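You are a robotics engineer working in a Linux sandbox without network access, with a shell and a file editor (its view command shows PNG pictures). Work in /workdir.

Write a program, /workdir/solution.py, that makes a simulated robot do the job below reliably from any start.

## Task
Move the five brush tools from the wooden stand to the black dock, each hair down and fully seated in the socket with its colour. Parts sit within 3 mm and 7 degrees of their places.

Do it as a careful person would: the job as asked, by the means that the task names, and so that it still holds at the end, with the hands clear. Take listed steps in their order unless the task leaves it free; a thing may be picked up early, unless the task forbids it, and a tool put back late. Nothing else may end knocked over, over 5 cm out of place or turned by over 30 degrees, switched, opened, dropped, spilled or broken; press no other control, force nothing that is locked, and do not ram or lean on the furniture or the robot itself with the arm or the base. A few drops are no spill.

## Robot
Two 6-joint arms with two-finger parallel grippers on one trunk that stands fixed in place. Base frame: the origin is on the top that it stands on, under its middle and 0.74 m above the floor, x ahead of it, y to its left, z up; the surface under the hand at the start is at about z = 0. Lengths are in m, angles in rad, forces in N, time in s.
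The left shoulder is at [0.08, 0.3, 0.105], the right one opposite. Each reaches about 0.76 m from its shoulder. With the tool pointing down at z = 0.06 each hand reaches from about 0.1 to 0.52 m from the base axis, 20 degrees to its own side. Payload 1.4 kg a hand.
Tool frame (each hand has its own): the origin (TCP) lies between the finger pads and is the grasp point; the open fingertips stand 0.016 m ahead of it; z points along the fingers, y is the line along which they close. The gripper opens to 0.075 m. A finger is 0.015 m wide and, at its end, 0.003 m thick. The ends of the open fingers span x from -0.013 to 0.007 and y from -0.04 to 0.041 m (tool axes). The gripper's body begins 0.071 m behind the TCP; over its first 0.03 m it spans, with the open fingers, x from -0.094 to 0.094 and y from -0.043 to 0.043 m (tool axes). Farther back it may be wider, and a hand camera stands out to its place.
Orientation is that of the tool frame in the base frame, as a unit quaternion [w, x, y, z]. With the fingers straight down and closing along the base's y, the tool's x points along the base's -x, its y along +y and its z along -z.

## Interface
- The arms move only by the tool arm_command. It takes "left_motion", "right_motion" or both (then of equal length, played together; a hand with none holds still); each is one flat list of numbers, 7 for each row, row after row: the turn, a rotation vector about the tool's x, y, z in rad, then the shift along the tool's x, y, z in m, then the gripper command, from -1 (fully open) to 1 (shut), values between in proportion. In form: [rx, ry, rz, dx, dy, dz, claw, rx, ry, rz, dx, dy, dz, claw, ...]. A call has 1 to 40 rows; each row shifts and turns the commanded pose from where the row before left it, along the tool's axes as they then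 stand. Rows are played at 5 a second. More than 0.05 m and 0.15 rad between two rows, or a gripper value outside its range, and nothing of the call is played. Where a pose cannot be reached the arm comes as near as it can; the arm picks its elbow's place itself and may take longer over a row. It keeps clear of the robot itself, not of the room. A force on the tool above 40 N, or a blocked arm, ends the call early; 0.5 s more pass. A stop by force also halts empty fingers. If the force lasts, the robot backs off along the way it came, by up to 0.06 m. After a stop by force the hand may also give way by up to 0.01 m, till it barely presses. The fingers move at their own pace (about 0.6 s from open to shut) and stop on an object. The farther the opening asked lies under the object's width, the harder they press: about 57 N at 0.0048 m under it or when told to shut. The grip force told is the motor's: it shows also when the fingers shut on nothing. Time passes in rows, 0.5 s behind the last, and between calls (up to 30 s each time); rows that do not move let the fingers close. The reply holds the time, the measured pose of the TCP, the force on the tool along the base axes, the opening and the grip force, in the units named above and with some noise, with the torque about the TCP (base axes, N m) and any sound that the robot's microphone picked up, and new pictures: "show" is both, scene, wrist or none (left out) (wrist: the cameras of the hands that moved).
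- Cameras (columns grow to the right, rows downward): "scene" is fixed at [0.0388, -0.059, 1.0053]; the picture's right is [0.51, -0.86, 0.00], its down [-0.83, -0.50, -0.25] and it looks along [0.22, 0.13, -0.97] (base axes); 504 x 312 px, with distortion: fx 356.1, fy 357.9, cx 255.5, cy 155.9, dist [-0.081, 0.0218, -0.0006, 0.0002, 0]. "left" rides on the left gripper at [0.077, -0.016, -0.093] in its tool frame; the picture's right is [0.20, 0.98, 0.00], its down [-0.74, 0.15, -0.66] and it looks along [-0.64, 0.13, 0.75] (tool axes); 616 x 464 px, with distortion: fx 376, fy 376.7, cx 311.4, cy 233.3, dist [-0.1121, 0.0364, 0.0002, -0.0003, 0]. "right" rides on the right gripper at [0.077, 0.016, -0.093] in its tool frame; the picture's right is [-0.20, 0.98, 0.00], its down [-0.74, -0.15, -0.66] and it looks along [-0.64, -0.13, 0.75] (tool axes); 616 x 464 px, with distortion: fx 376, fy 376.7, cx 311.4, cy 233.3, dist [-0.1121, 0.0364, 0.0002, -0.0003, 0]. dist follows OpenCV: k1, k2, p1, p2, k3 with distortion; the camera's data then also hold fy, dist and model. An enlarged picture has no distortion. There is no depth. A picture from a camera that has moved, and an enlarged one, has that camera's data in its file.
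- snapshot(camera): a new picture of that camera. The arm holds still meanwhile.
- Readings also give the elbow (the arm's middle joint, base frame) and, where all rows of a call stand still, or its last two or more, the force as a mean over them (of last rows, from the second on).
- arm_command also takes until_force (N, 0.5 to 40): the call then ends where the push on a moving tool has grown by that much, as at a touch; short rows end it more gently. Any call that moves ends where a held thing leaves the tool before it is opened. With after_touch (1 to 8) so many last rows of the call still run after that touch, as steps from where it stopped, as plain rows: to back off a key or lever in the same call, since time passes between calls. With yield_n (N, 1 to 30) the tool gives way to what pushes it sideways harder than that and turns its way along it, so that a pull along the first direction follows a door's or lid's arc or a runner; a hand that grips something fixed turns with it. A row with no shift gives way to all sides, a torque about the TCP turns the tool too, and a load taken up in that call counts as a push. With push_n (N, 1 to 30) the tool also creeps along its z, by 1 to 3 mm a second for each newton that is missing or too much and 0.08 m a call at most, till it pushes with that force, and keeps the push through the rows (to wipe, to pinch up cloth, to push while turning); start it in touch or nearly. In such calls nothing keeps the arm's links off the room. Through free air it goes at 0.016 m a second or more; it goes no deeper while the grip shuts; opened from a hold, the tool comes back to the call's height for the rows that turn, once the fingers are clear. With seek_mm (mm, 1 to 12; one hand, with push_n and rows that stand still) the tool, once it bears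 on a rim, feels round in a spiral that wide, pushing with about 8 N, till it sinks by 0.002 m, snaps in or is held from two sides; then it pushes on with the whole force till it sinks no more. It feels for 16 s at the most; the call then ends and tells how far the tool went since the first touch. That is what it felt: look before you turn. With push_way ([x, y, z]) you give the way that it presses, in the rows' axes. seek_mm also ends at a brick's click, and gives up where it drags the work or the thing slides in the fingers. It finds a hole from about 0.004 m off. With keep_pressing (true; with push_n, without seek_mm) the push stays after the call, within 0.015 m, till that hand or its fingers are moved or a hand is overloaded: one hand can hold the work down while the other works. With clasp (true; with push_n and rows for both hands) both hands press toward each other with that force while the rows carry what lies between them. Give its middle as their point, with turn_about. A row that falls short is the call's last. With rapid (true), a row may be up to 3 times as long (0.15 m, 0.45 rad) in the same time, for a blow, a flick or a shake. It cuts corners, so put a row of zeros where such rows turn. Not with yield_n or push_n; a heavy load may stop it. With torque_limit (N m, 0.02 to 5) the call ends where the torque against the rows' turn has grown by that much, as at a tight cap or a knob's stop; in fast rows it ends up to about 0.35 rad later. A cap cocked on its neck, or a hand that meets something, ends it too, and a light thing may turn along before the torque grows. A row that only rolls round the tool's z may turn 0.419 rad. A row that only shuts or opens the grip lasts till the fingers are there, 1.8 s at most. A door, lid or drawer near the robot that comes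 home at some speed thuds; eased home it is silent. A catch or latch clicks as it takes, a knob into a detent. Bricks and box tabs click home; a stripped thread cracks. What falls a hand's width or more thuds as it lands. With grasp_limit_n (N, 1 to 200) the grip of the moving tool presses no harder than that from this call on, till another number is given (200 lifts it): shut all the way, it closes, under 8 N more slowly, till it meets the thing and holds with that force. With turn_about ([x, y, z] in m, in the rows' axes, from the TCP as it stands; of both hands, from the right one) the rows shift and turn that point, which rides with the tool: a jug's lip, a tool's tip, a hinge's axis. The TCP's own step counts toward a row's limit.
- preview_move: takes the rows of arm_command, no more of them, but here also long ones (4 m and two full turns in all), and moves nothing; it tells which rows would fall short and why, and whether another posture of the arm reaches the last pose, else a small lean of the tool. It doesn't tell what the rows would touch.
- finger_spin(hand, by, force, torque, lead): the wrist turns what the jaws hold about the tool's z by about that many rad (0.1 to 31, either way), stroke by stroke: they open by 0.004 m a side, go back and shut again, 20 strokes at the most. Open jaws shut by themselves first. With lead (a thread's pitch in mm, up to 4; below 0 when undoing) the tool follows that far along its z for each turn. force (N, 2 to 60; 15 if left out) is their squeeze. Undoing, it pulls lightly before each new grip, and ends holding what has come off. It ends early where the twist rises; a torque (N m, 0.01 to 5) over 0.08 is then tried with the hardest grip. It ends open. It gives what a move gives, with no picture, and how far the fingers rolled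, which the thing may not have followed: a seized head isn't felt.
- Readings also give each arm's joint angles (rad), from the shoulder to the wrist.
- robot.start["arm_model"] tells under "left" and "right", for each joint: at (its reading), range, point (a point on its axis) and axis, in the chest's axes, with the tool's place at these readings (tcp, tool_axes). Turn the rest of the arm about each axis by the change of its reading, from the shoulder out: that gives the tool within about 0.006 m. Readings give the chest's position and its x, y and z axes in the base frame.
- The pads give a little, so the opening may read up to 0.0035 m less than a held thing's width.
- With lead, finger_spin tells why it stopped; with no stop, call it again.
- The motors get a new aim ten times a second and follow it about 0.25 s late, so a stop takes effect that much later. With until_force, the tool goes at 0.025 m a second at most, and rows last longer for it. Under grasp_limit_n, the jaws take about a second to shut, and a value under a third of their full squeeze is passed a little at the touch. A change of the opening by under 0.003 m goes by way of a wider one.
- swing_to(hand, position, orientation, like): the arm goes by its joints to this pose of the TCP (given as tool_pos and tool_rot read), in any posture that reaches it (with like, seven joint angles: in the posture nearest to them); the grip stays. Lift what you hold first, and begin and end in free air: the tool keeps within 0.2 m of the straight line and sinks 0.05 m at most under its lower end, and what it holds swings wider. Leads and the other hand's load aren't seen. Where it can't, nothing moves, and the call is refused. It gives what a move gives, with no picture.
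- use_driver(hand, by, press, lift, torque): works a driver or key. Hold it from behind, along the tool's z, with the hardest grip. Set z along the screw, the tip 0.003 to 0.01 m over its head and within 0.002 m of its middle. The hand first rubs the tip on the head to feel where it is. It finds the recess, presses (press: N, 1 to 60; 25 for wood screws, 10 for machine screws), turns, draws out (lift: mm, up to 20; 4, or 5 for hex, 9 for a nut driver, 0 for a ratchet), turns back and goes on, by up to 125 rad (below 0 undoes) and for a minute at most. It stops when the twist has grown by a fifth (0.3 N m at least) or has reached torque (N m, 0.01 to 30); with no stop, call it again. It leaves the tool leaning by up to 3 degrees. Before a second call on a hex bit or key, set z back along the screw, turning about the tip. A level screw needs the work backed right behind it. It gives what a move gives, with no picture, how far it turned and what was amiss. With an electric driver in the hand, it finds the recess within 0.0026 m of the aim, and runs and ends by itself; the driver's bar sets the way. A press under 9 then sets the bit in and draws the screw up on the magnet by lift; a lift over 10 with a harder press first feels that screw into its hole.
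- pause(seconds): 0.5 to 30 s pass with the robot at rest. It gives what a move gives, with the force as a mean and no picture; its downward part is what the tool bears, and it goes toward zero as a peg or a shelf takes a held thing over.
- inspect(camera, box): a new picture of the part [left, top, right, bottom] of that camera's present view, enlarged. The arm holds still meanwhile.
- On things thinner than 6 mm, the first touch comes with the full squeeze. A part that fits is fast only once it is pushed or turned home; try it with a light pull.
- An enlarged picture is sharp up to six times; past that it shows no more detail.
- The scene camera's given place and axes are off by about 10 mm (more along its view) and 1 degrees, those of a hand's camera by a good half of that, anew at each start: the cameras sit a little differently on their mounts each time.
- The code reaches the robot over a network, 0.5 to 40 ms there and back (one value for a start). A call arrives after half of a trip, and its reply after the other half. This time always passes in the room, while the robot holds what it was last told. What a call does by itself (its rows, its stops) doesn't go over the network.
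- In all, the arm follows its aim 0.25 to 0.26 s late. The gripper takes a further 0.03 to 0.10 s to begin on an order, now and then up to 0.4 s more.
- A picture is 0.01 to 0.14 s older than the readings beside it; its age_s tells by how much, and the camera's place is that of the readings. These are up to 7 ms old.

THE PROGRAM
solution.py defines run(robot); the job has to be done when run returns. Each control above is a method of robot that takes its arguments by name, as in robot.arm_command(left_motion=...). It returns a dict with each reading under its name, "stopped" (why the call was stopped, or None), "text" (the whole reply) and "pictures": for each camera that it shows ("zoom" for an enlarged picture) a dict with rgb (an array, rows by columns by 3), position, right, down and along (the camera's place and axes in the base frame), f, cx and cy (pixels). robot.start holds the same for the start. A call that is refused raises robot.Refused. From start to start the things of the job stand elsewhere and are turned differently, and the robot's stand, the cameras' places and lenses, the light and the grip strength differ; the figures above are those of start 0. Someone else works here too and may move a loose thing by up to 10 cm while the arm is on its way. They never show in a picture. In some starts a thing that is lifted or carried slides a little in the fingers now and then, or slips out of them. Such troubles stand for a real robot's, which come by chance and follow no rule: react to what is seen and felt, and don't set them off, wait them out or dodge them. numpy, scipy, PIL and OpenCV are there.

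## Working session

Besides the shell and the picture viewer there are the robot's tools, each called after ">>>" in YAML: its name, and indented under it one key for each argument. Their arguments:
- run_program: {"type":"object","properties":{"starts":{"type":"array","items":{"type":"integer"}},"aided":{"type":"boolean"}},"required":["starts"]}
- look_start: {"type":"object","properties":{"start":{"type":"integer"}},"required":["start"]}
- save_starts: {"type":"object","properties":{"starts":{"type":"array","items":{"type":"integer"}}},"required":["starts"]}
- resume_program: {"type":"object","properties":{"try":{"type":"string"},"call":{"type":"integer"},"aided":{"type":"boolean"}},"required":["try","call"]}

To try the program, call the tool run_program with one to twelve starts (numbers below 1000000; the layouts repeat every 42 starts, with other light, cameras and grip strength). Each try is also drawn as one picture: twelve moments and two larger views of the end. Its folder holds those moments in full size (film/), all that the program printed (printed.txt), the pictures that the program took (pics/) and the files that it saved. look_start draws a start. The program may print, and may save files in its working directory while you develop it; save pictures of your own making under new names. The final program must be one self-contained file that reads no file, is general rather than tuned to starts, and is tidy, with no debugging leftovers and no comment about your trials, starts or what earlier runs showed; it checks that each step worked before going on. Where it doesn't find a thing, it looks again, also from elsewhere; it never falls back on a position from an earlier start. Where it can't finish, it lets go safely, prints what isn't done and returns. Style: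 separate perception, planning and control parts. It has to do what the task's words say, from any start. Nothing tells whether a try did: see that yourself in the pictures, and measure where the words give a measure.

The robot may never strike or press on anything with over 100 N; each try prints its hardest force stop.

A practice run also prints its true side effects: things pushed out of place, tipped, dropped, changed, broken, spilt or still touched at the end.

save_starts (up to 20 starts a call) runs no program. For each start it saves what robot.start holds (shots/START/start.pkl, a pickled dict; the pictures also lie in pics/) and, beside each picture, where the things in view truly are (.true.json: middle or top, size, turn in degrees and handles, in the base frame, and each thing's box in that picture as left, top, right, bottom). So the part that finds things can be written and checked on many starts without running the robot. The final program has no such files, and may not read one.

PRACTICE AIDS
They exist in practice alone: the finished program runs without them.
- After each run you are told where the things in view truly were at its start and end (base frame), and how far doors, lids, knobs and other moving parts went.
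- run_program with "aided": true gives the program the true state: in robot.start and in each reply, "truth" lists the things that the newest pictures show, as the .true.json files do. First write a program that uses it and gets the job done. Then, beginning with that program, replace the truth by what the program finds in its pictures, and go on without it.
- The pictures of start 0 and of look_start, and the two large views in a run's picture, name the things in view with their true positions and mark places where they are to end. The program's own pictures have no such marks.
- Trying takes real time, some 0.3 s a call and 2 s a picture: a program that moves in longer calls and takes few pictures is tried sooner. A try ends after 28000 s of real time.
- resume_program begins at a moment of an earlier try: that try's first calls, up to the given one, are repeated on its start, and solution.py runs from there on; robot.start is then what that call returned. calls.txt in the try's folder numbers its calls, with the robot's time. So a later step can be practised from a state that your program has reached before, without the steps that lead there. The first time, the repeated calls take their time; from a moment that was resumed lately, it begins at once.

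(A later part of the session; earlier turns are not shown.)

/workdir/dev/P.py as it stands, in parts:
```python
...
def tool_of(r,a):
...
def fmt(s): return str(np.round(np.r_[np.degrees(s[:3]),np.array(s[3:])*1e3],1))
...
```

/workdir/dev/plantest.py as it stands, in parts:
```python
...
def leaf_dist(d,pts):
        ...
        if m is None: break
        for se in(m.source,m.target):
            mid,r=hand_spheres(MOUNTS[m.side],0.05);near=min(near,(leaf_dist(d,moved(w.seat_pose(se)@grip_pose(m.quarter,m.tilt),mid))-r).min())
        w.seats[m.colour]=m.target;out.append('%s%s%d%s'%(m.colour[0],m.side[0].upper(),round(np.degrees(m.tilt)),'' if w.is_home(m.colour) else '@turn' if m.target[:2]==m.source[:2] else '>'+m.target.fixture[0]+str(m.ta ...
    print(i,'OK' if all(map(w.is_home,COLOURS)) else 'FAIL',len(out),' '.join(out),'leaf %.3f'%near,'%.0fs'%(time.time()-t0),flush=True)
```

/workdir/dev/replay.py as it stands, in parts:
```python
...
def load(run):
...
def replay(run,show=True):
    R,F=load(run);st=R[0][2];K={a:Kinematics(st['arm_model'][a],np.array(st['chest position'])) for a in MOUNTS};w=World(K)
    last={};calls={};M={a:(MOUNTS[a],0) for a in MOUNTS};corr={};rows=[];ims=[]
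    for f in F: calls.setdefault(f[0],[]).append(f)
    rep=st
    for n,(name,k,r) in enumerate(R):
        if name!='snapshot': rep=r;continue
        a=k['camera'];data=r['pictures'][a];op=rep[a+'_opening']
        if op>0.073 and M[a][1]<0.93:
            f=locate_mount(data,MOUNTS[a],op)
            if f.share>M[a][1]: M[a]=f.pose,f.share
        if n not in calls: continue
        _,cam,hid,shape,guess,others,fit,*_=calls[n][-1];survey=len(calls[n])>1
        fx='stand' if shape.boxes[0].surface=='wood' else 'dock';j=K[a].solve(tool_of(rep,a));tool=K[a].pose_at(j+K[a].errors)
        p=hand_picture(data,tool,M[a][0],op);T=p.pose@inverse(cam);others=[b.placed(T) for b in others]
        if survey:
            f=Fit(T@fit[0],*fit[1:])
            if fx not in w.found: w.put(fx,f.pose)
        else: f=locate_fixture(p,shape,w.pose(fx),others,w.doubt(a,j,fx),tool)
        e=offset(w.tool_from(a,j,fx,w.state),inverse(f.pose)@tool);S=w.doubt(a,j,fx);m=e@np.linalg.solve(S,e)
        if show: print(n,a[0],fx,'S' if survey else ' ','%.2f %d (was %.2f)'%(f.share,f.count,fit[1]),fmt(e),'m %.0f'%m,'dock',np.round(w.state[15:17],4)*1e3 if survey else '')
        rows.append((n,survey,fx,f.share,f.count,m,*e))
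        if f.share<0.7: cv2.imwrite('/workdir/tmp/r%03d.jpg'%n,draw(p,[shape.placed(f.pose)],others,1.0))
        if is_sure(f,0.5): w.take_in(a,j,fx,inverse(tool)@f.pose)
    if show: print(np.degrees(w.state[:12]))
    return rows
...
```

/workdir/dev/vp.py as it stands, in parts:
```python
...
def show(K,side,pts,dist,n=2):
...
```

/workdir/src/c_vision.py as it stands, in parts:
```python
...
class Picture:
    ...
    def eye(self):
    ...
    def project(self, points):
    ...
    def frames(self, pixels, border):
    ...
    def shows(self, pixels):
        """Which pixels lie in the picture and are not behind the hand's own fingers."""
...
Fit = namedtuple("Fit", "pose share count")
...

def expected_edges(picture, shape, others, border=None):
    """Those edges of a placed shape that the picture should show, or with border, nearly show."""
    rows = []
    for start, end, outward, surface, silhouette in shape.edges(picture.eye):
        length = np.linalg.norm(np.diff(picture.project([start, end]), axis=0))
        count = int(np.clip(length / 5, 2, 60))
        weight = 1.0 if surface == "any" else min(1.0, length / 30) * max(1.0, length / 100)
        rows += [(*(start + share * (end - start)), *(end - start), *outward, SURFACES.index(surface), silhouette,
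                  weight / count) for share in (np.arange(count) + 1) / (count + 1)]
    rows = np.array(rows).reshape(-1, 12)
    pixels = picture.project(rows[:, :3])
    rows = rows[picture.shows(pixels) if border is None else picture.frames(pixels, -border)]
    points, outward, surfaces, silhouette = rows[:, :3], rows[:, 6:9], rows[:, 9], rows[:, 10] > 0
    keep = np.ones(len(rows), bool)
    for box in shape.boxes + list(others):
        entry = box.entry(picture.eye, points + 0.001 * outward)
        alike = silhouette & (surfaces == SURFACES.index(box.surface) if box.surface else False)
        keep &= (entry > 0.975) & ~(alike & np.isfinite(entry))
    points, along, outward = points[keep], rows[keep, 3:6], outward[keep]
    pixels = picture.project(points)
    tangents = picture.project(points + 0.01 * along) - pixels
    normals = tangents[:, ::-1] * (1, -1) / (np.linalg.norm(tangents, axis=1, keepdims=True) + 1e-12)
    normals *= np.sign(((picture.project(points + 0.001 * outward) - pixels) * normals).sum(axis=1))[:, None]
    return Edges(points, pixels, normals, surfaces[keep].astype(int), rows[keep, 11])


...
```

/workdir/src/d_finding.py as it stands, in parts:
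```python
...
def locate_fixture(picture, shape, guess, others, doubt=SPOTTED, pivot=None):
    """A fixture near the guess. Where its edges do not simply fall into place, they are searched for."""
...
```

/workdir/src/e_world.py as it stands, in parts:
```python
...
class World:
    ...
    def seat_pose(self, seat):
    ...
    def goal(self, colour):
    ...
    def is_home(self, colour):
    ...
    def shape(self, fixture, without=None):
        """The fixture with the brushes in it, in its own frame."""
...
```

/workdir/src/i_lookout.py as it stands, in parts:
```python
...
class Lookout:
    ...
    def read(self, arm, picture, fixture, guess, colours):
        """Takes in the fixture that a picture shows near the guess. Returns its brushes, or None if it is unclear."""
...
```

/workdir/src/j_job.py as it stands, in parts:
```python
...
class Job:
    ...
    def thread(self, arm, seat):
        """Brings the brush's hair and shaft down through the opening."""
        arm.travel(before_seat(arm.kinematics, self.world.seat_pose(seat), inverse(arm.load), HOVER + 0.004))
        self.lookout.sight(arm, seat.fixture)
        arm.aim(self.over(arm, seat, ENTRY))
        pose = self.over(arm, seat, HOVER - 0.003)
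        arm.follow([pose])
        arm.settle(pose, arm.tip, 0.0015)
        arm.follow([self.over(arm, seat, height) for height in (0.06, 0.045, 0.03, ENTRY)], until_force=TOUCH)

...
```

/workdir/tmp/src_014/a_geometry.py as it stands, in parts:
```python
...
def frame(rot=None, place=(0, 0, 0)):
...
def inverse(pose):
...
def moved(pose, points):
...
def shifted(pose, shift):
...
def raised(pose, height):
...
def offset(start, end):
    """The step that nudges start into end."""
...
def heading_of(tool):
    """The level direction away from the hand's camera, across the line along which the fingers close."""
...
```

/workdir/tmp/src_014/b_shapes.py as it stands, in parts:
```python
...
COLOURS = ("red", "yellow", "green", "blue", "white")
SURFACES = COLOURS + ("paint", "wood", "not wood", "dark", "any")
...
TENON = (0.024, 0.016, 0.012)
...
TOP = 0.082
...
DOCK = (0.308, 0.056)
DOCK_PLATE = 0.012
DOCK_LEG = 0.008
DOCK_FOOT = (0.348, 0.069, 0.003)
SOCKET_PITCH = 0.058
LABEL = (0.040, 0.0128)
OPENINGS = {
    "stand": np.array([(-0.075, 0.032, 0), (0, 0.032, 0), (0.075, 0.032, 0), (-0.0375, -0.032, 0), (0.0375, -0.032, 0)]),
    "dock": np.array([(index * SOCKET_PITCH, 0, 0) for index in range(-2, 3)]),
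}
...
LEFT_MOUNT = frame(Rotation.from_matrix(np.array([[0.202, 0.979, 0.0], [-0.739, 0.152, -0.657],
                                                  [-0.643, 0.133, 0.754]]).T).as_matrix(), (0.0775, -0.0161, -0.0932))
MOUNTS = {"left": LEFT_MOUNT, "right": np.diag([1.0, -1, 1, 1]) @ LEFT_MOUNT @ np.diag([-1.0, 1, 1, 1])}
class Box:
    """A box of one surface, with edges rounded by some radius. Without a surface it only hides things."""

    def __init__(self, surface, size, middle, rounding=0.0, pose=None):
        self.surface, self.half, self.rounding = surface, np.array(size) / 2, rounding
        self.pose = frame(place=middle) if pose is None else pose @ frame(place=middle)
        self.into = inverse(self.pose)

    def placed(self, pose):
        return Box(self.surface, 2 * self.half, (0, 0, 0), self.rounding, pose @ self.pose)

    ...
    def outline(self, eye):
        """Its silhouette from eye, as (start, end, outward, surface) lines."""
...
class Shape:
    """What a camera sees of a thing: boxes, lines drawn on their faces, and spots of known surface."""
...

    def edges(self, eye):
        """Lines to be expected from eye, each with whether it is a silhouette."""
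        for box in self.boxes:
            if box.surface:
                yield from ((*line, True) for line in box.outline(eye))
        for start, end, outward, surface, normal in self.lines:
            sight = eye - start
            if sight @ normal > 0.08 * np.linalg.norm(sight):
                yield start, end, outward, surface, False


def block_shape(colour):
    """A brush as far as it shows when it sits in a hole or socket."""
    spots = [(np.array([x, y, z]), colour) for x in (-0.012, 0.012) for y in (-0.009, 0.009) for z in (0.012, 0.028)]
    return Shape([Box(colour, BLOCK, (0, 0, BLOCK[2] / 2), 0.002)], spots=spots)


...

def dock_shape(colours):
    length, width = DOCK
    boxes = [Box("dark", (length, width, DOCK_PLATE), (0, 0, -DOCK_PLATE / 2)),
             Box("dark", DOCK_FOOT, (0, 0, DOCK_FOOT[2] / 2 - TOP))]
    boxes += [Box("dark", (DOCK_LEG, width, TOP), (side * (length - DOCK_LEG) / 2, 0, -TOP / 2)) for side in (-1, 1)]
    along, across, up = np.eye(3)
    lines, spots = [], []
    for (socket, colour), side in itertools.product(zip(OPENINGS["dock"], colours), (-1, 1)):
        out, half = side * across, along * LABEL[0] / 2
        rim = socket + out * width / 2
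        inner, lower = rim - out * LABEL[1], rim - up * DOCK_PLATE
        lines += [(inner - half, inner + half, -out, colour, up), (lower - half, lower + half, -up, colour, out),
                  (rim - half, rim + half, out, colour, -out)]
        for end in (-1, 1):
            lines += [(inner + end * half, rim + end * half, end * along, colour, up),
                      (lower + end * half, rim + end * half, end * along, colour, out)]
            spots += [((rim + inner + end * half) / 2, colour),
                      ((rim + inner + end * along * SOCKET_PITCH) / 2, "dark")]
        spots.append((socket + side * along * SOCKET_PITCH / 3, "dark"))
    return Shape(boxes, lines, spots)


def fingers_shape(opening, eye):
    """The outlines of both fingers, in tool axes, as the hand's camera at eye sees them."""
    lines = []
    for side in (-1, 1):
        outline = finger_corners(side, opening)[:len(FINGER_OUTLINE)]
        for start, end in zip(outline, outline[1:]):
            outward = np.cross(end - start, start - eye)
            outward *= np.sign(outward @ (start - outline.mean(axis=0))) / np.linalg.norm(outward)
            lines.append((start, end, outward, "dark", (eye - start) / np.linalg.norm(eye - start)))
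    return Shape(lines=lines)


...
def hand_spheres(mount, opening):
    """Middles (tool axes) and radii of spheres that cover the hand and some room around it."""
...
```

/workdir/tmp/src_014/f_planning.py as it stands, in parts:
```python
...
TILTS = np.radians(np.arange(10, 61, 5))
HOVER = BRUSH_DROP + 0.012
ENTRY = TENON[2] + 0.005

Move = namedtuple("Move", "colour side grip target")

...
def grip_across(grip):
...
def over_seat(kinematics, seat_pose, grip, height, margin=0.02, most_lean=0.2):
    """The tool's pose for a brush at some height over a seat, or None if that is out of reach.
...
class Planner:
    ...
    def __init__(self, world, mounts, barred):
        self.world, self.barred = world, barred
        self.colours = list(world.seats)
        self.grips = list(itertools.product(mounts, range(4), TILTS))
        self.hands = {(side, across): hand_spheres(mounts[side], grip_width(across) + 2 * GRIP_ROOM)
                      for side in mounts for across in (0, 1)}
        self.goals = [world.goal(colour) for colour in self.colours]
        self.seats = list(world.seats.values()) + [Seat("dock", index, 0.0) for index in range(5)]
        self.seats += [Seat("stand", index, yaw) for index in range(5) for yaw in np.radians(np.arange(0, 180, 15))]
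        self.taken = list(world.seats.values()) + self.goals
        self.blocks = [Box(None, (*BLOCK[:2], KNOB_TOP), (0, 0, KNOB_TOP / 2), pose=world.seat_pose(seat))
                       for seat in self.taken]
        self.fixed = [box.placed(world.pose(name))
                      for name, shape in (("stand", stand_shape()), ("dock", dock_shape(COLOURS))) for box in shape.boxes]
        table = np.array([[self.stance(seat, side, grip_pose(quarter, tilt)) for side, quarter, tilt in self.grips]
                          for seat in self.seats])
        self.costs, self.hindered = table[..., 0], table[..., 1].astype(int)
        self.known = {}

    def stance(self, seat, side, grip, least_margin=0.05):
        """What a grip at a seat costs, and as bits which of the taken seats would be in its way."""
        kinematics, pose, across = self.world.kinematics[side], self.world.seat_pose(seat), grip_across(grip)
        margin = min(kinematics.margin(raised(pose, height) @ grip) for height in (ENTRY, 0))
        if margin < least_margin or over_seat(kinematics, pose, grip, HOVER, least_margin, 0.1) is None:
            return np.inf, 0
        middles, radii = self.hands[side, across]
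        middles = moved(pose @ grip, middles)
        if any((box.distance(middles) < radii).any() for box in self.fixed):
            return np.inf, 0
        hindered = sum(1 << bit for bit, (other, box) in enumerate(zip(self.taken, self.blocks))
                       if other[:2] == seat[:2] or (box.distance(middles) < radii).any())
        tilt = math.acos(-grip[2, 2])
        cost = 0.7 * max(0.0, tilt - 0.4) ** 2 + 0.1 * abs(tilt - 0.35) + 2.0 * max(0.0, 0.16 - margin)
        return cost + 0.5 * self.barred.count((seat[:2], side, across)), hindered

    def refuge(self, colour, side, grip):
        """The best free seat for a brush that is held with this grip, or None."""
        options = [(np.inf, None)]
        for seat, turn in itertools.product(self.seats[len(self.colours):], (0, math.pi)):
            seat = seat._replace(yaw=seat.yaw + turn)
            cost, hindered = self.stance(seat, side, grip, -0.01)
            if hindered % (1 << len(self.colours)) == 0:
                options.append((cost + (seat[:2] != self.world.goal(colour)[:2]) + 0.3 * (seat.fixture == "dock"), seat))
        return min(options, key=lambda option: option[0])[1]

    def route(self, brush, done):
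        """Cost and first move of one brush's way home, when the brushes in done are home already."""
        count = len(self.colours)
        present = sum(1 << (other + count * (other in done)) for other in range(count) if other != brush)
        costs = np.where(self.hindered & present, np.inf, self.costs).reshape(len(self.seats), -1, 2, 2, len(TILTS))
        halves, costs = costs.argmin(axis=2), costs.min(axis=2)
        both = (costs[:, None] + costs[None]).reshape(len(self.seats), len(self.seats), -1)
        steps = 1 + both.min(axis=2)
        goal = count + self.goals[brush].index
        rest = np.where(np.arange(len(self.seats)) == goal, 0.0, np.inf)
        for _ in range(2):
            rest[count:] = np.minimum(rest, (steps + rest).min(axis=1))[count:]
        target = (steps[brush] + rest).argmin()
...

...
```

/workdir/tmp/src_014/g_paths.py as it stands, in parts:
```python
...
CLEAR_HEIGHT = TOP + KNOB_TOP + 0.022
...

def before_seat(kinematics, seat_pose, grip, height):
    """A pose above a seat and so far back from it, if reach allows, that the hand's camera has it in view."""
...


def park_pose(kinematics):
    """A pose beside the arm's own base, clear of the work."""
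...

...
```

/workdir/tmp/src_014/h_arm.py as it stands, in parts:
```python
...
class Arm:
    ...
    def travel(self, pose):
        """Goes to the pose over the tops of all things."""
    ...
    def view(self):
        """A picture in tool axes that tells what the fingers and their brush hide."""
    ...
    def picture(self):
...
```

View /workdir/tmp/g.png

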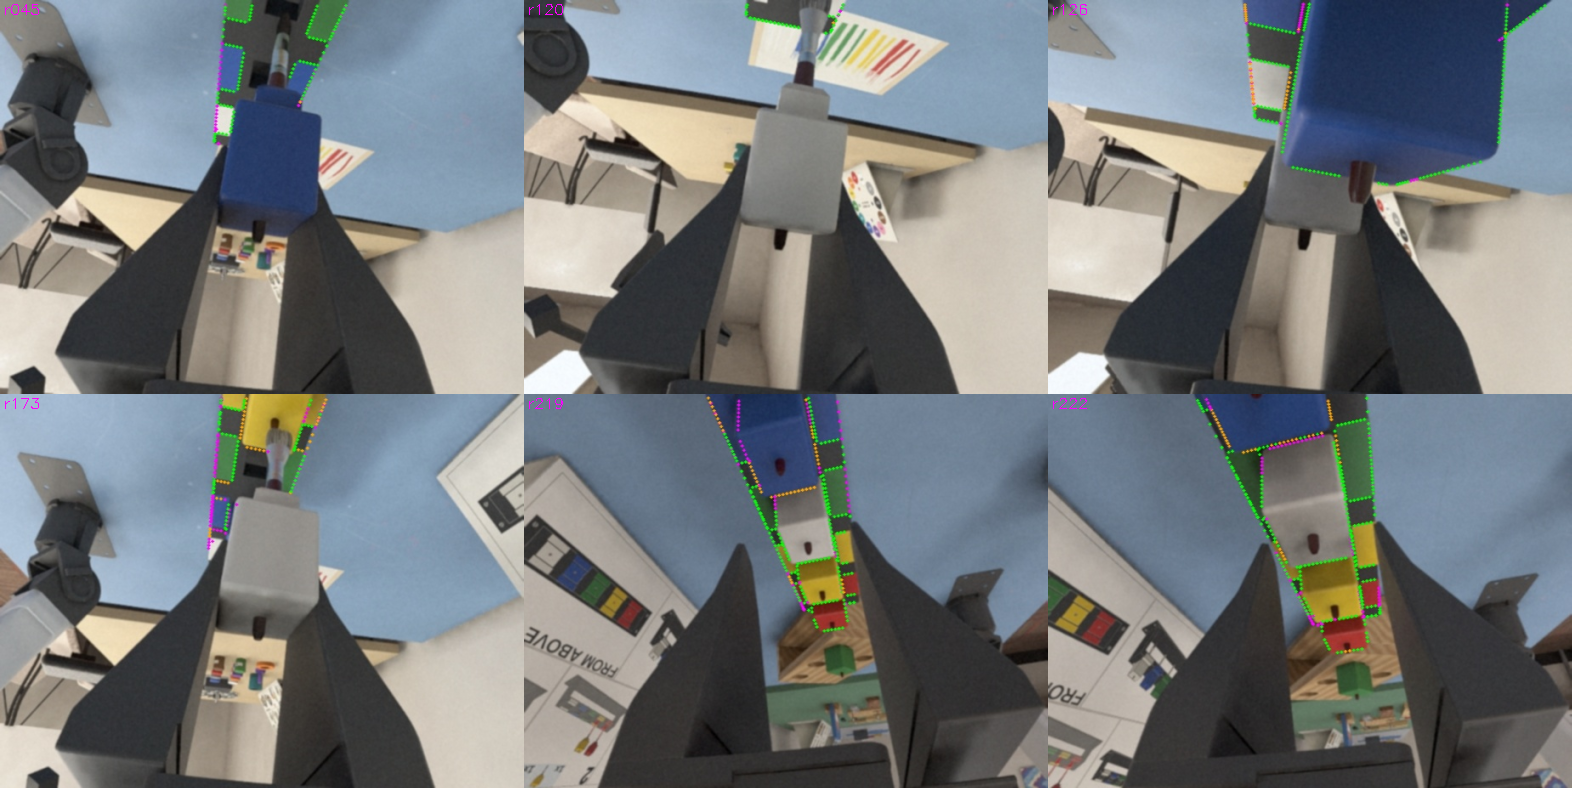

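```bash
cd /workdir; cat > dev/ed.py <<'E'
def sub(f,a,b):
    f='/workdir/src/'+f;s=open(f).read();assert s.count(a)==1,(f,a,s.count(a));open(f,'w').write(s.replace(a,b))
def between(f,a,b,new):
    f='/workdir/src/'+f;s=open(f).read();i=s.index(a);j=len(s) if b is None else s.index(b,i+1);open(f,'w').write(s[:i]+new+s[j:])
E
cd dev; python3 - <<'E'
from ed import *
between('c_vision.py','''        length = np.linalg.norm(np.diff(picture.project([start, end]), axis=0))''','''    rows = np.array(rows)''','''        shares, length = even_steps(picture, start, end)
        weight = 1.0 if surface == "any" else min(1.0, length / 30) * max(1.0, length / 100)
        rows += [(*(start + share * (end - start)), *(end - start), *outward, SURFACES.index(surface), silhouette,
                  weight / len(shares)) for share in shares]
''')
sub('c_vision.py','def expected_edges(','''def even_steps(picture, start, end):
    """Shares of a line's length that lie a few pixels apart in the picture, and that length in pixels."""
    near, far = np.linalg.norm([start - picture.eye, end - picture.eye], axis=1)
    angle = math.acos(np.clip((start - picture.eye) @ (end - picture.eye) / (near * far), -1, 1 - 1e-12))
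    count = max(2, int(angle * picture.focal[0] / 5))
    sines = np.sin(angle * np.arange(1, count + 1) / (count + 1))
    return near * sines / (near * sines + far * sines[::-1]), angle * picture.focal[0]


def expected_edges(''')
between('b_shapes.py','def dock_shape(','def fingers_shape','''def dock_shape(colours):
    """The dock, with a label wrapped over the plate's rim on both sides of each socket."""
    length, width = DOCK
    boxes = [Box("dark", (length, width, DOCK_PLATE), (0, 0, -DOCK_PLATE / 2), outlined=False),
             Box("dark", DOCK_FOOT, (0, 0, DOCK_FOOT[2] / 2 - TOP))]
    boxes += [Box("dark", (DOCK_LEG, width, TOP), (side * (length - DOCK_LEG) / 2, 0, -TOP / 2)) for side in (-1, 1)]
    along, across, up = np.eye(3)
    cuts = [-length / 2, *(x + end * LABEL[0] / 2 for x in OPENINGS["dock"][:, 0] for end in (-1, 1)), length / 2]
    surfaces = ["dark", *(surface for colour in colours for surface in (colour, "dark"))]
    lines, spots = [], []
    for (start, end, surface), out in itertools.product(zip(cuts, cuts[1:], surfaces), (-across, across)):
        rim = np.outer((start, end), along) + out * width / 2
        inner, lower = rim - out * LABEL[1], rim - up * DOCK_PLATE
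        lines += [(*lower, -up, surface, out), (*rim, out, surface, -out)]
        spots += [(point, surface) for point in np.linspace(*(rim + inner) / 2, 5)[1::2]]
        if surface != "dark":
            lines.append((*inner, -out, surface, up))
            for corner, outward in enumerate((-along, along)):
                lines += [(inner[corner], rim[corner], outward, surface, up), (lower[corner], rim[corner], outward, surface, out)]
    spots += [(socket + side * along * SOCKET_PITCH / 3, "dark") for socket in OPENINGS["dock"] for side in (-1, 1)]
    return Shape(boxes, lines, spots)


''')
sub('b_shapes.py','''rounding=0.0, pose=None):
        self.surface, self.half, self.rounding = surface, np.array(size) / 2, rounding
''','''rounding=0.0, pose=None, outlined=True):
        self.surface, self.half, self.rounding, self.outlined = surface, np.array(size) / 2, rounding, outlined
''')
sub('b_shapes.py','self.rounding, pose @ self.pose)','self.rounding, pose @ self.pose, self.outlined)')
sub('b_shapes.py','            if box.surface:\n','            if box.surface and box.outlined:\n')
s=open('replay.py').read()
s=s.replace("        fx='stand' if","""        for b in list(shape.boxes)+list(others): b.__dict__.setdefault('outlined',True)
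        if shape.boxes[0].surface=='dark': d=dock_shape(COLOURS);shape=Shape(d.boxes+shape.boxes[4:],d.lines,d.spots)
        fx='stand' if""").replace("""            f=Fit(T@fit[0],*fit[1:])
""","""            f=locate_fixture(p,shape,T@fit[0],others)
""")
open('replay.py','w').write(s)
E
rm -f ../tmp/r???.jpg; python3 replay.py 014_start4 | awk '$3=="dock" || $4<0.8 || NR>66'
```

```text
10 r dock S 0.91 334 (was 0.94) [-1.2  1.4 -1.4  3.9 -4.9 -8.3] m 1 dock [275.  -88.5]
21 l dock   0.89 86 (was 0.92) [ -0.7   0.6  -1.5   7.6 -10.3  -0.2] m 4 dock 
25 l dock   0.91 133 (was 0.79) [-0.1  0.9  0.1  1.9 -1.4  1.6] m 4 dock 
35 l dock   0.94 266 (was 0.83) [-0.2  0.7  0.   1.5 -0.3  1.4] m 2 dock 
45 l dock   0.96 84 (was 0.47) [-0.1  0.5 -0.   3.1 -0.   3. ] m 4 dock 
48 r dock S 0.88 336 (was 0.90) [-0.   0.2 -1.3 -1.4  0.5 -2.1] m 4 dock [291.4 -89.5]
51 l dock   0.99 98 (was 0.42) [-0.   0.4  0.   1.9 -0.6  1.9] m 2 dock 
54 r dock S 0.86 332 (was 0.89) [ 0.   0.1  0.2 -0.9  1.  -1.1] m 1 dock [292.  -89.1]
76 l dock   0.88 291 (was 0.93) [-0.2 -0.2  0.6  0.4  0.1  1. ] m 2 dock 
80 l dock   0.88 337 (was 0.88) [-0.4 -0.2  0.5  0.7 -0.4  1. ] m 2 dock 
87 l dock   0.84 355 (was 0.83) [-0.4 -0.1  0.3  0.  -0.4  0.9] m 1 dock 
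92 l stand   0.75 187 (was 0.70) [ 0.3 -0.  -0.   0.5 -0.3 -1.2] m 1 dock 
98 l dock   0.92 264 (was 0.87) [-0.1 -0.2  0.8  1.9 -0.6  1.4] m 3 dock 
102 l dock   0.93 326 (was 0.89) [-0.4 -0.4  0.6  1.8 -1.2  1.8] m 4 dock 
109 l dock   0.95 309 (was 0.91) [-0.3 -0.3  0.4  0.6 -0.7  1.4] m 2 dock 
120 l dock   1.00 28 (was 0.67) [ 0.1  0.2 -0.   1.1 -0.7 -0.2] m 1 dock 
126 l dock   0.80 143 (was 0.43) [-0.1  0.3  0.1  1.6 -0.4 -1. ] m 1 dock 
130 r dock S 0.84 353 (was 0.87) [ 0.1 -0.  -1.1 -0.2 -0.4 -1.2] m 4 dock [292.  -89.4]
133 l dock   1.00 19 (was 0.97) [ 0.2  0.1 -0.   0.7 -1.2  0.3] m 1 dock 
140 l dock   0.81 144 (was 0.47) [-0.1  0.4  0.1  0.7 -1.4 -0.7] m 1 dock 
144 r dock S 0.84 352 (was 0.86) [ 0.   0.  -0.6 -0.3 -0.2 -1.1] m 1 dock [292.  -89.4]
173 l dock   0.23 34 (was 0.55) [-0.3  0.  -0.1 -0.   1.3 -0.1] m 1 dock 
176 r dock S 0.84 353 (was 0.87) [ 0.1 -0.  -0.6 -0.1 -0.1 -0.9] m 1 dock [291.9 -89.3]
205 l dock   0.88 400 (was 0.96) [-0.5 -0.2  0.5  0.7 -0.3  1.7] m 3 dock 
208 l dock   0.83 321 (was 0.86) [-0.5 -0.2  0.3  0.2  0.1  2. ] m 2 dock 
216 l dock   0.86 363 (was 0.89) [-0.4 -0.2  0.3 -0.1 -0.4  0.6] m 1 dock 
219 r dock   0.71 174 (was 0.69) [ 0.9 -0.1  1.1 -2.6 -0.4 -0.5] m 4 dock 
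222 r dock   0.72 236 (was 0.52) [ 0.3  0.4  0.6 -1.1  2.1 -1.4] m 3 dock 
225 r dock S 0.81 320 (was 0.83) [ 1.9  1.3  1.5  2.8  1.9 -2.4] m 18 dock [292.5 -88.6]
227 r dock   0.89 448 (was 0.96) [ 0.4  0.   0.4  1.4  1.3 -0.3] m 2 dock 
230 r dock   0.88 408 (was 0.89) [ 0.5 -0.1  0.5  0.4  0.7 -0. ] m 2 dock 
248 l dock   0.90 375 (was 0.95) [-0.3 -0.2  0.5  0.8 -0.1  1.2] m 2 dock 
251 l dock   0.82 314 (was 0.87) [-0.5 -0.2  0.3  0.2  0.2  1.8] m 2 dock 
259 l dock   0.86 377 (was 0.90) [-0.4 -0.2  0.4  0.7 -0.6  0.8] m 1 dock 
269 r dock S 0.89 249 (was 0.95) [0.6 0.  0.7 0.8 0.1 0.1] m 3 dock [292.3 -88. ]
272 r dock S 0.87 376 (was 0.91) [-0.2  1.2  0.  -3.1  3.  -1.7] m 10 dock [292.3 -88. ]
[-0.1   0.62 -0.59 -2.74  1.53 -0.52 -0.49  0.18 -0.31 -3.24 -0.72  0.85]
```

```bash
cd /workdir/dev; sed -i 's/if f.share<0.7: cv2.imwrite/if f.share<0.85: cv2.imwrite/' replay.py; python3 replay.py 014_start4 >/dev/null; cd ..; python3 dev/grid.py tmp/g.png 2 1.25 tmp/r{173,251,219,130}.jpg
```

```text
(no output)
```

View /workdir/tmp/g.png

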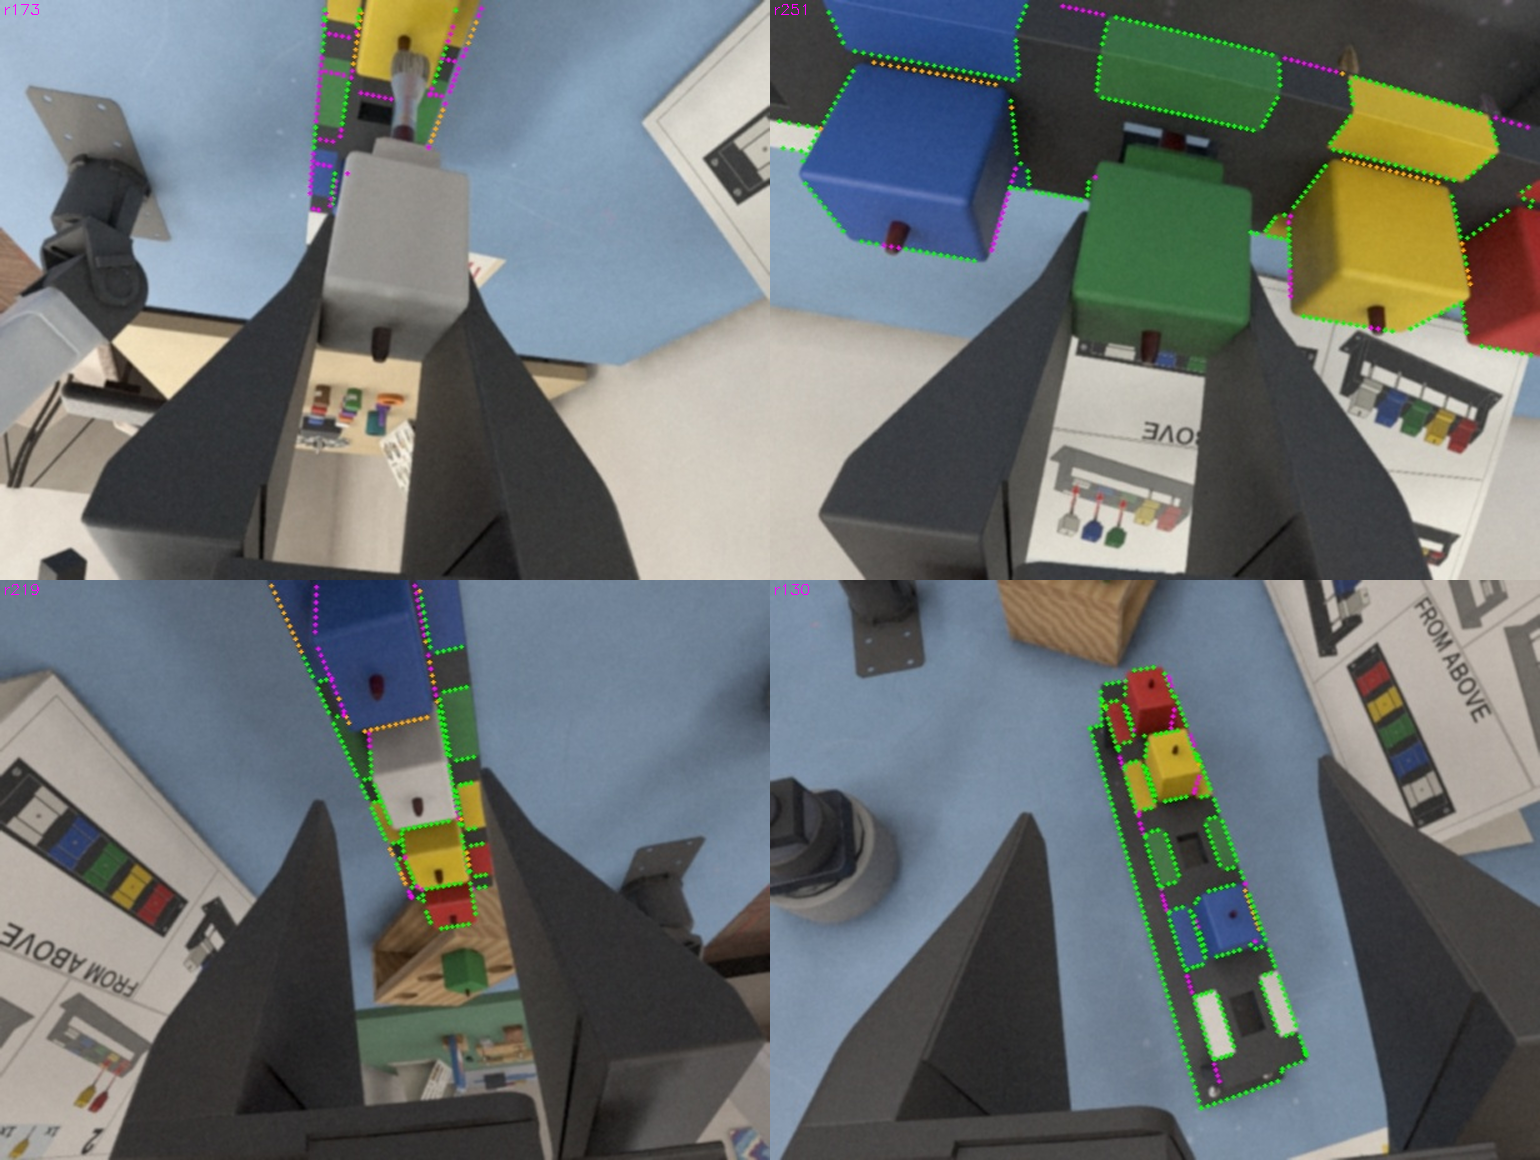

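```bash
cd /workdir/dev; cat > t11.py <<'E'
from P import *
for run in sys.argv[1:]:
    R=pickle.load(open(f'/workdir/runs/{run}/rec.pkl','rb'));st=R[0][2]
    def cam(d): return frame(Rotation.from_matrix(np.array([d['right'],d['down'],d['along']]).T).as_matrix(),d['position'])
    M={a:inverse(tool_of(st,a))@cam(st['pictures'][a]) for a in MOUNTS};rep=st;o=[]
    for n,(name,k,r) in enumerate(R):
        if name!='snapshot': rep=r;continue
        a=k['camera']
        if a not in MOUNTS: continue
        d=r['pictures'][a];e=offset(tool_of(rep,a),cam(d)@inverse(M[a]));o.append(np.linalg.norm(e[3:]))
        if np.linalg.norm(e[3:])>0.001: print(run,n,fmt(e),d.get('age_s'))
    print(run,np.percentile(o,[50,90,100])*1e3,list(r.keys())[:30] if 0 else '')
print({k:v for k,v in d.items() if k!='rgb'})
E
python3 t11.py 014_start4 013_start1 013_start7; grep -n "^\[17[0-3] " ../runs/014_start4/dbg.txt | cut -c1-170
```

```text
014_start4 3 [-0.   0.1  0.   0.7  0.4  0.7] 0.021
014_start4 5 [0.  0.1 0.  1.3 0.4 0.6] 0.053
014_start4 21 [-0.   0.1 -0.   0.   1.4  0.3] 0.051
014_start4 25 [-0.   0.1  0.  -0.3  1.3  0.4] 0.029
014_start4 35 [-0.1  0.1  0.1  0.   1.6 -0.1] 0.051
014_start4 45 [-0.   0.1  0.1  0.3  1.3  0.7] 0.044
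014_start4 51 [-0.1 -0.   0.2 -0.1  1.2  0.4] 0.052
014_start4 54 [-0.1 -0.  -0.  -1.   0.1 -0.2] 0.027
014_start4 57 [-0.   0.1 -0.   1.4 -0.4 -0.1] 0.031
014_start4 60 [-0.   0.2 -0.   1.3 -0.2  0.1] 0.03
014_start4 92 [-0.   0.1 -0.  -0.   0.6  0.8] 0.029
014_start4 114 [ 0.   0.  -0.   1.  -0.4  0.1] 0.037
014_start4 120 [-0.1  0.1  0.1  0.2  1.4  0.6] 0.023
014_start4 126 [-0.   0.   0.1  0.1  1.6  0.8] 0.037
014_start4 133 [-0.   0.   0.1  0.1  1.3  0.7] 0.021
014_start4 140 [-0.   0.2 -0.  -0.1  1.4  0.4] 0.033
014_start4 144 [-0.3 -0.  -0.1 -0.9  0.2 -0.6] 0.045
014_start4 147 [-0.   0.1 -0.   1.4 -0.4 -0.3] 0.033
014_start4 152 [ 0.   0.1  0.   1.3 -0.5 -0.2] 0.026
014_start4 161 [-0.   0.1 -0.1  1.3 -0.  -0.3] 0.032
014_start4 163 [ 0.1  0.1  0.   1.1 -0.3  0. ] 0.033
014_start4 167 [-0.   0.1  0.   1.3 -0.3 -0.3] 0.03
014_start4 173 [-0.1  0.  -0.   0.   1.4  0.3] 0.049
014_start4 176 [-0.1 -0.1 -0.1 -0.9  0.3 -0.5] 0.047
014_start4 179 [ 0.1  0.1  0.   0.9 -0.7  0.2] 0.044
014_start4 183 [ 0.1  0.1  0.   1.  -0.4 -0.2] 0.025
014_start4 190 [ 0.   0.2 -0.   1.1 -0.3 -0.3] 0.023
014_start4 222 [-0.1 -0.   0.   0.1  1.2 -0.1] 0.019
014_start4 225 [-0.   0.   0.  -0.5  1.2 -0.1] 0.036
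014_start4 261 [ 0.   0.1 -0.   1.2  0.9  1. ] 0.042
014_start4 264 [ 0.   0.1 -0.1  0.1  1.7  0.3] 0.029
014_start4 272 [-0.2  0.  -0.1 -1.1  1.3 -0.5] 0.022
014_start4 [0.97 1.5  1.83] 
013_start1 [0.64 0.84 0.89] 
013_start7 125 [ 0.  -0.2  0.  -1.1 -0.1 -0.2] 0.031
013_start7 222 [ 0.  -0.1  0.  -1.  -0.4 -0.1] 0.024
013_start7 225 [ 0.1 -0.2  0.  -1.  -0.3 -0.2] 0.023
013_start7 232 [ 0.  -0.1 -0.  -1.  -0.3 -0.2] 0.031
013_start7 266 [-0.   0.1  0.   0.1 -1.  -0.2] 0.031
013_start7 277 [ 0.  -0.1  0.1 -1.   0.1  0. ] 0.046
013_start7 [0.64 0.92 1.1 ] 
{'position': array([ 0.34, -0.24,  0.2 ]), 'right': array([ 0.97, -0.2 ,  0.12]), 'down': array([-0.21, -0.46,  0.86]), 'along': array([-0.12, -0.86, -0.49]), 'f': 376.0, 'cx': 311.4, 'cy': 233.3, 'fy': 376.7, 'dist': array([-0.11,  0.04,  0.  , -0.  ,  0.  ]), 'model': 'radial', 'age_s': 0.05}
380:[170 338]     play l 3 z 0.1041 lag [-0.2 -0.  -0.1 -1.   1.   0.2] [-0.1, 0.1, 0.0] 0.0272 
381:[171 340]     play l 7 z 0.1798 lag [ 0.2 -0.  -0.  -1.2  1.5  0.2] [-1.3, -0.4, -1.4] 0.0272 
382:[171 340] PLACE
383:[171 340] THREAD
384:[172 347]     play l 28 z 0.1986 lag [-1.  -1.5 -0.1 -1.7  4.1 14.7] [-1.6, 3.0, 26.7] 0.027 
385:[172 347] SIGHT dock
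386:[173 347]   held [-0.   1.9 -0.3 -0.7  0.2  0.2] lean 0.9 [([0.276, -0.03, 0.175], 2)]
387:[173 347]   fixture 0.55 109 [-1.   1.   0.1 -1.1 -4.  -8.1]
388:[173 347] SETBACK in sight : the dock is not where it was
389:[173 347] WITHDRAW
390:[173 347] SURVEY dock
391:[173 347] LOOK_AT right 0
```

```bash
cd /workdir/dev; python3 - <<'E'
from ed import *
between('b_shapes.py','    def edges(self, eye):','def block_shape','''    def edges(self, eye):
        """Lines to be expected from eye, as (start, end, outward, surface)."""
        for box in self.boxes:
            if box.surface and box.outlined:
                yield from box.outline(eye)
        for start, end, outward, surface, normal in self.lines:
            sight = eye - start
            if sight @ normal > 0.08 * np.linalg.norm(sight):
                yield start, end, outward, surface


''')
between('c_vision.py','def expected_edges(','    pixels = picture.project(points)\n    tangents','''def expected_edges(picture, shape, others, border=None):
    """Those edges of a placed shape that the picture should show, or with border, nearly show."""
    rows = []
    for start, end, outward, surface in shape.edges(picture.eye):
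        shares, length = even_steps(picture, start, end)
        weight = 1.0 if surface == "any" else min(1.0, length / 30) * max(1.0, length / 100)
        rows += [(*(start + share * (end - start)), *(end - start), *outward, SURFACES.index(surface), weight / len(shares))
                 for share in shares]
    rows = np.array(rows).reshape(-1, 11)
    pixels = picture.project(rows[:, :3])
    rows = rows[picture.shows(pixels) if border is None else picture.frames(pixels, -border)]
    for box in shape.boxes + list(others):
        entry = box.entry(picture.eye, rows[:, :3] + 0.001 * rows[:, 6:9])
        alike = rows[:, 9] == SURFACES.index(box.surface) if box.surface else False
        rows = rows[(entry > 0.975) & ~(alike & np.isfinite(entry))]
    points, along, outward = rows[:, :3], rows[:, 3:6], rows[:, 6:9]
''')
sub('c_vision.py','surfaces[keep].astype(int), rows[keep, 11])','rows[:, 9].astype(int), rows[:, 10])')
between('g_paths.py','def before_seat(','def park_pose','''def before_seat(kinematics, seat_pose, grip, height, neighbours=()):
    """A pose above a seat and, if reach and neighbours allow, so far back that the hand's camera has it in view."""
    tool = seat_pose @ grip
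    height = max(height, CLEAR_HEIGHT + 0.005 - moved(tool, LEFT_MOUNT[:3, 3])[2])
    for distance in (0.055, 0.04, 0.025, 0.01):
        spot = shifted(seat_pose, -distance * heading_of(tool))
        pose = over_seat(kinematics, spot, grip, height)
        if pose is not None and all(box.distance(raised(spot, 0.03)[:3, 3]) > 0.02 for box in neighbours):
            return pose
    return over_seat(kinematics, seat_pose, grip, height)


''')
sub('j_job.py','''        arm.travel(before_seat(arm.kinematics, self.world.seat_pose(seat), inverse(arm.load), HOVER + 0.004))
''','''        neighbours = self.world.boxes(seat.fixture)
        arm.travel(before_seat(arm.kinematics, self.world.seat_pose(seat), inverse(arm.load), HOVER + 0.004, neighbours))
''')
# soft cost for hidden views
sub('f_planning.py','''        self.costs, self.hindered = table[..., 0], table[..., 1].astype(int)
''','''        self.costs, self.hindered, self.hidden = table[..., 0], table[..., 1].astype(int), table[..., 2].astype(int)
''')
between('f_planning.py','    def stance(','    def route(','''    def stance(self, seat, side, grip, least_margin=0.05):
        """What a grip at a seat costs, and as bits which taken seats would be in the hand's way and in its view."""
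        kinematics, pose, across = self.world.kinematics[side], self.world.seat_pose(seat), grip_across(grip)
        margin = min(kinematics.margin(raised(pose, height) @ grip) for height in (ENTRY, 0))
        if margin < least_margin or over_seat(kinematics, pose, grip, HOVER, least_margin, 0.1) is None:
            return np.inf, 0, 0
        middles, radii = self.hands[side, across]
        middles = moved(pose @ grip, middles)
        if any((box.distance(middles) < radii).any() for box in self.fixed):
            return np.inf, 0, 0
        hindered = sum(1 << bit for bit, (other, box) in enumerate(zip(self.taken, self.blocks))
                       if other[:2] == seat[:2] or (box.distance(middles) < radii).any())
        sight = np.linspace(middles[0], moved(pose, grip[:3, 3]), 8)
        hidden = sum(1 << bit for bit, box in enumerate(self.blocks) if box.distance(sight).min() == 0)
        tilt = math.acos(-grip[2, 2])
        cost = 0.7 * max(0.0, tilt - 0.4) ** 2 + 0.1 * abs(tilt - 0.35) + 2.0 * max(0.0, 0.16 - margin)
        return cost + 0.5 * self.barred.count((seat[:2], side, across)), hindered, hidden

    def refuge(self, colour, side, grip):
        """The best free seat for a brush that is held with this grip, or None."""
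        options, present = [(np.inf, None)], (1 << len(self.colours)) - 1
        for seat, turn in itertools.product(self.seats[len(self.colours):], (0, math.pi)):
            seat = seat._replace(yaw=seat.yaw + turn)
            cost, hindered, hidden = self.stance(seat, side, grip, -0.01)
            if not hindered & present:
                detour = (seat[:2] != self.world.goal(colour)[:2]) + 0.3 * (seat.fixture == "dock")
                options.append((cost + detour + HIDDEN_COST * bool(hidden & present), seat))
        return min(options, key=lambda option: option[0])[1]

''')
sub('f_planning.py','''        costs = np.where(self.hindered & present, np.inf, self.costs).reshape(len(self.seats), -1, 2, 2, len(TILTS))
''','''        costs = np.where(self.hindered & present, np.inf, self.costs + HIDDEN_COST * (self.hidden & present > 0))
        costs = costs.reshape(len(self.seats), -1, 2, 2, len(TILTS))
''')
sub('f_planning.py','ENTRY = TENON[2] + 0.005\n','ENTRY = TENON[2] + 0.005\nHIDDEN_COST = 0.6\n')
s=open('plantest.py').read()
i=s.index("        for se in(m.source");j=s.index("    print(i,'OK'")
s=s[:i]+'''        src=w.seats[m.colour]
        for se in(src,m.target):
            mid,r=hand_spheres(MOUNTS[m.side],0.05);near=min(near,(leaf_dist(d,moved(w.seat_pose(se)@m.grip,mid))-r).min())
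        w.seats[m.colour]=m.target;out.append('%s%s%d%s%s'%(m.colour[0],m.side[0].upper(),round(np.degrees(math.acos(-m.grip[2,2]))),'|-'[grip_across(m.grip)],'' if w.is_home(m.colour) else '@turn' if m.target[:2]==src[:2] else '>'+m.target.fixture[0]+str(m.target.index)))
'''+s[j:]
open('plantest.py','w').write(s)
E
python3 replay.py 014_start4 | awk '$3=="dock"{printf "%s:%s ",$1,($4=="S"?$5:$4)}'; echo; (python3 plantest.py 0 21 > ../tmp/p1.txt & python3 plantest.py 21 42 > ../tmp/p2.txt; wait); cat ../tmp/p1.txt ../tmp/p2.txt
```

```text
10:0.98 21:0.88 25:0.91 35:0.93 45:0.96 48:0.95 51:0.99 54:0.93 76:0.98 80:0.96 87:0.89 98:0.92 102:0.93 109:0.96 120:1.00 126:0.80 130:0.90 133:1.00 140:0.82 144:0.90 173:0.23 176:0.90 205:0.97 208:0.88 216:0.91 219:0.71 222:0.72 225:0.85 227:0.97 230:0.92 248:0.97 251:0.88 259:0.91 269:0.97 272:0.93 
0 OK 6 yL20| rL20| bR30| wL20|>d2 wR20| gL20| leaf 0.128 9s
1 OK 5 yR20- rR20| gR20- wR20| bR20- leaf 0.135 10s
2 OK 6 yL30| gR25- wL20|>d0 wR20- rL20| bR35- leaf 0.122 9s
3 OK 6 gR25- bR40- yL25| wL20|>d0 wR20- rL20| leaf 0.118 7s
4 OK 5 wL35| bL25| yL20- rL20| gL20| leaf 0.127 5s
5 OK 5 yR30- rR20- gR20- wR20| bR20| leaf 0.118 7s
6 OK 5 yR30- rL25| gR20| wR25- bR20| leaf 0.129 7s
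7 OK 6 rR20| bR20|>d1 gR20- wR20| bR20- yR25- leaf 0.096 8s
8 OK 5 yR20| rL20| gR20| wR20- bR20| leaf 0.103 7s
9 OK 5 rR20- wR25| yR40- gR20- bR20| leaf 0.123 7s
10 OK 7 yL35| wL30->d0 gR35- wR20- bL25|>d0 bR20| rL25| leaf 0.094 8s
11 OK 6 wL20|>d0 gR20- wR20- bR30- yL35| rL20| leaf 0.188 8s
12 OK 6 yL35| rL25| bR40- gR25- wL20->s2 wR25- leaf 0.066 8s
13 OK 5 yR20| rL20| gR20| wR25- bR20- leaf 0.176 8s
14 OK 6 yL25| wL20|>d0 gR25- wR20- rL20| bR35- leaf 0.104 7s
15 OK 6 wL20->d0 yL20| gR20- wR20- rL20| bR20| leaf 0.184 7s
16 OK 5 yL20| rL20| wL35| gL20| bL25| leaf 0.117 6s
17 OK 6 gR25- bR35- yL30| wL20|>d0 wR20- rL20| leaf 0.134 7s
18 OK 5 yR30- rR20- gR20- wR20| bR20| leaf 0.167 7s
19 OK 6 bR20|>d0 yR25- gR20| wR30- bR20- rR20| leaf 0.115 8s
20 OK 6 yL40| rL30| gR35- wR55- bL20-@turn bR25- leaf 0.084 7s
21 OK 5 yL30| rL20| gR20| wR45- bR20- leaf 0.149 9s
22 OK 6 yL30| gR25- wL20|>d0 bR35- wR20- rL20| leaf 0.103 9s
23 OK 5 yR25- rR20| gR20- wR20| bR20| leaf 0.177 9s
24 OK 7 yL30| gR35- wL25->d0 wR20- bL20|>d0 bR20| rL20| leaf 0.138 7s
25 OK 6 gR20- wL20->d0 yL25| wR20- rL20| bR20| leaf 0.070 7s
26 OK 5 rR20- wR45- yR25- gR20| bR20| leaf 0.078 7s
27 OK 5 wR40- bR60- gL40| yL30| rL20| leaf 0.117 6s
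28 OK 6 yL30| wL20|>d0 gR30- wR20- rL20| bR25| leaf 0.177 7s
29 OK 6 yL25| gR25- bR30| wL20|>d0 wR20- rL20| leaf 0.093 7s
30 OK 6 yL30| wL20|>d0 gR30- wR20- rL20| bR40- leaf 0.195 7s
31 OK 7 yL30| rL20| bL20|@turn gR25- bR20- wL20|>s4 wR20- leaf 0.024 8s
32 OK 6 bL20|>d0 yR25- gR20| wR35- bR20- rL20| leaf 0.058 9s
33 OK 5 yR20| rR20| gR20| wR20| bR20- leaf 0.172 8s
34 OK 5 yR25- rR20| gR20- wR20| bR20| leaf 0.133 7s
35 OK 5 rR30- wR30| yR40- gR20- bR20| leaf 0.103 7s
36 OK 5 yR20| rL20| gR20| wR20- bR20- leaf 0.160 8s
37 OK 5 rL20| wL45| bL35| yL20| gL25| leaf 0.148 6s
38 OK 6 yL35| gR30- wL25|>d0 wR20- rL25| bR45- leaf 0.118 7s
39 OK 5 yR25- rR20| gR20- wR20| bR20| leaf 0.088 7s
40 OK 6 yL30| rL20| gR25- wL20->s2 wR25- bR20| leaf 0.188 7s
41 OK 5 yL30| wR30- rL20| gR20| bR20| leaf 0.135 7s
```

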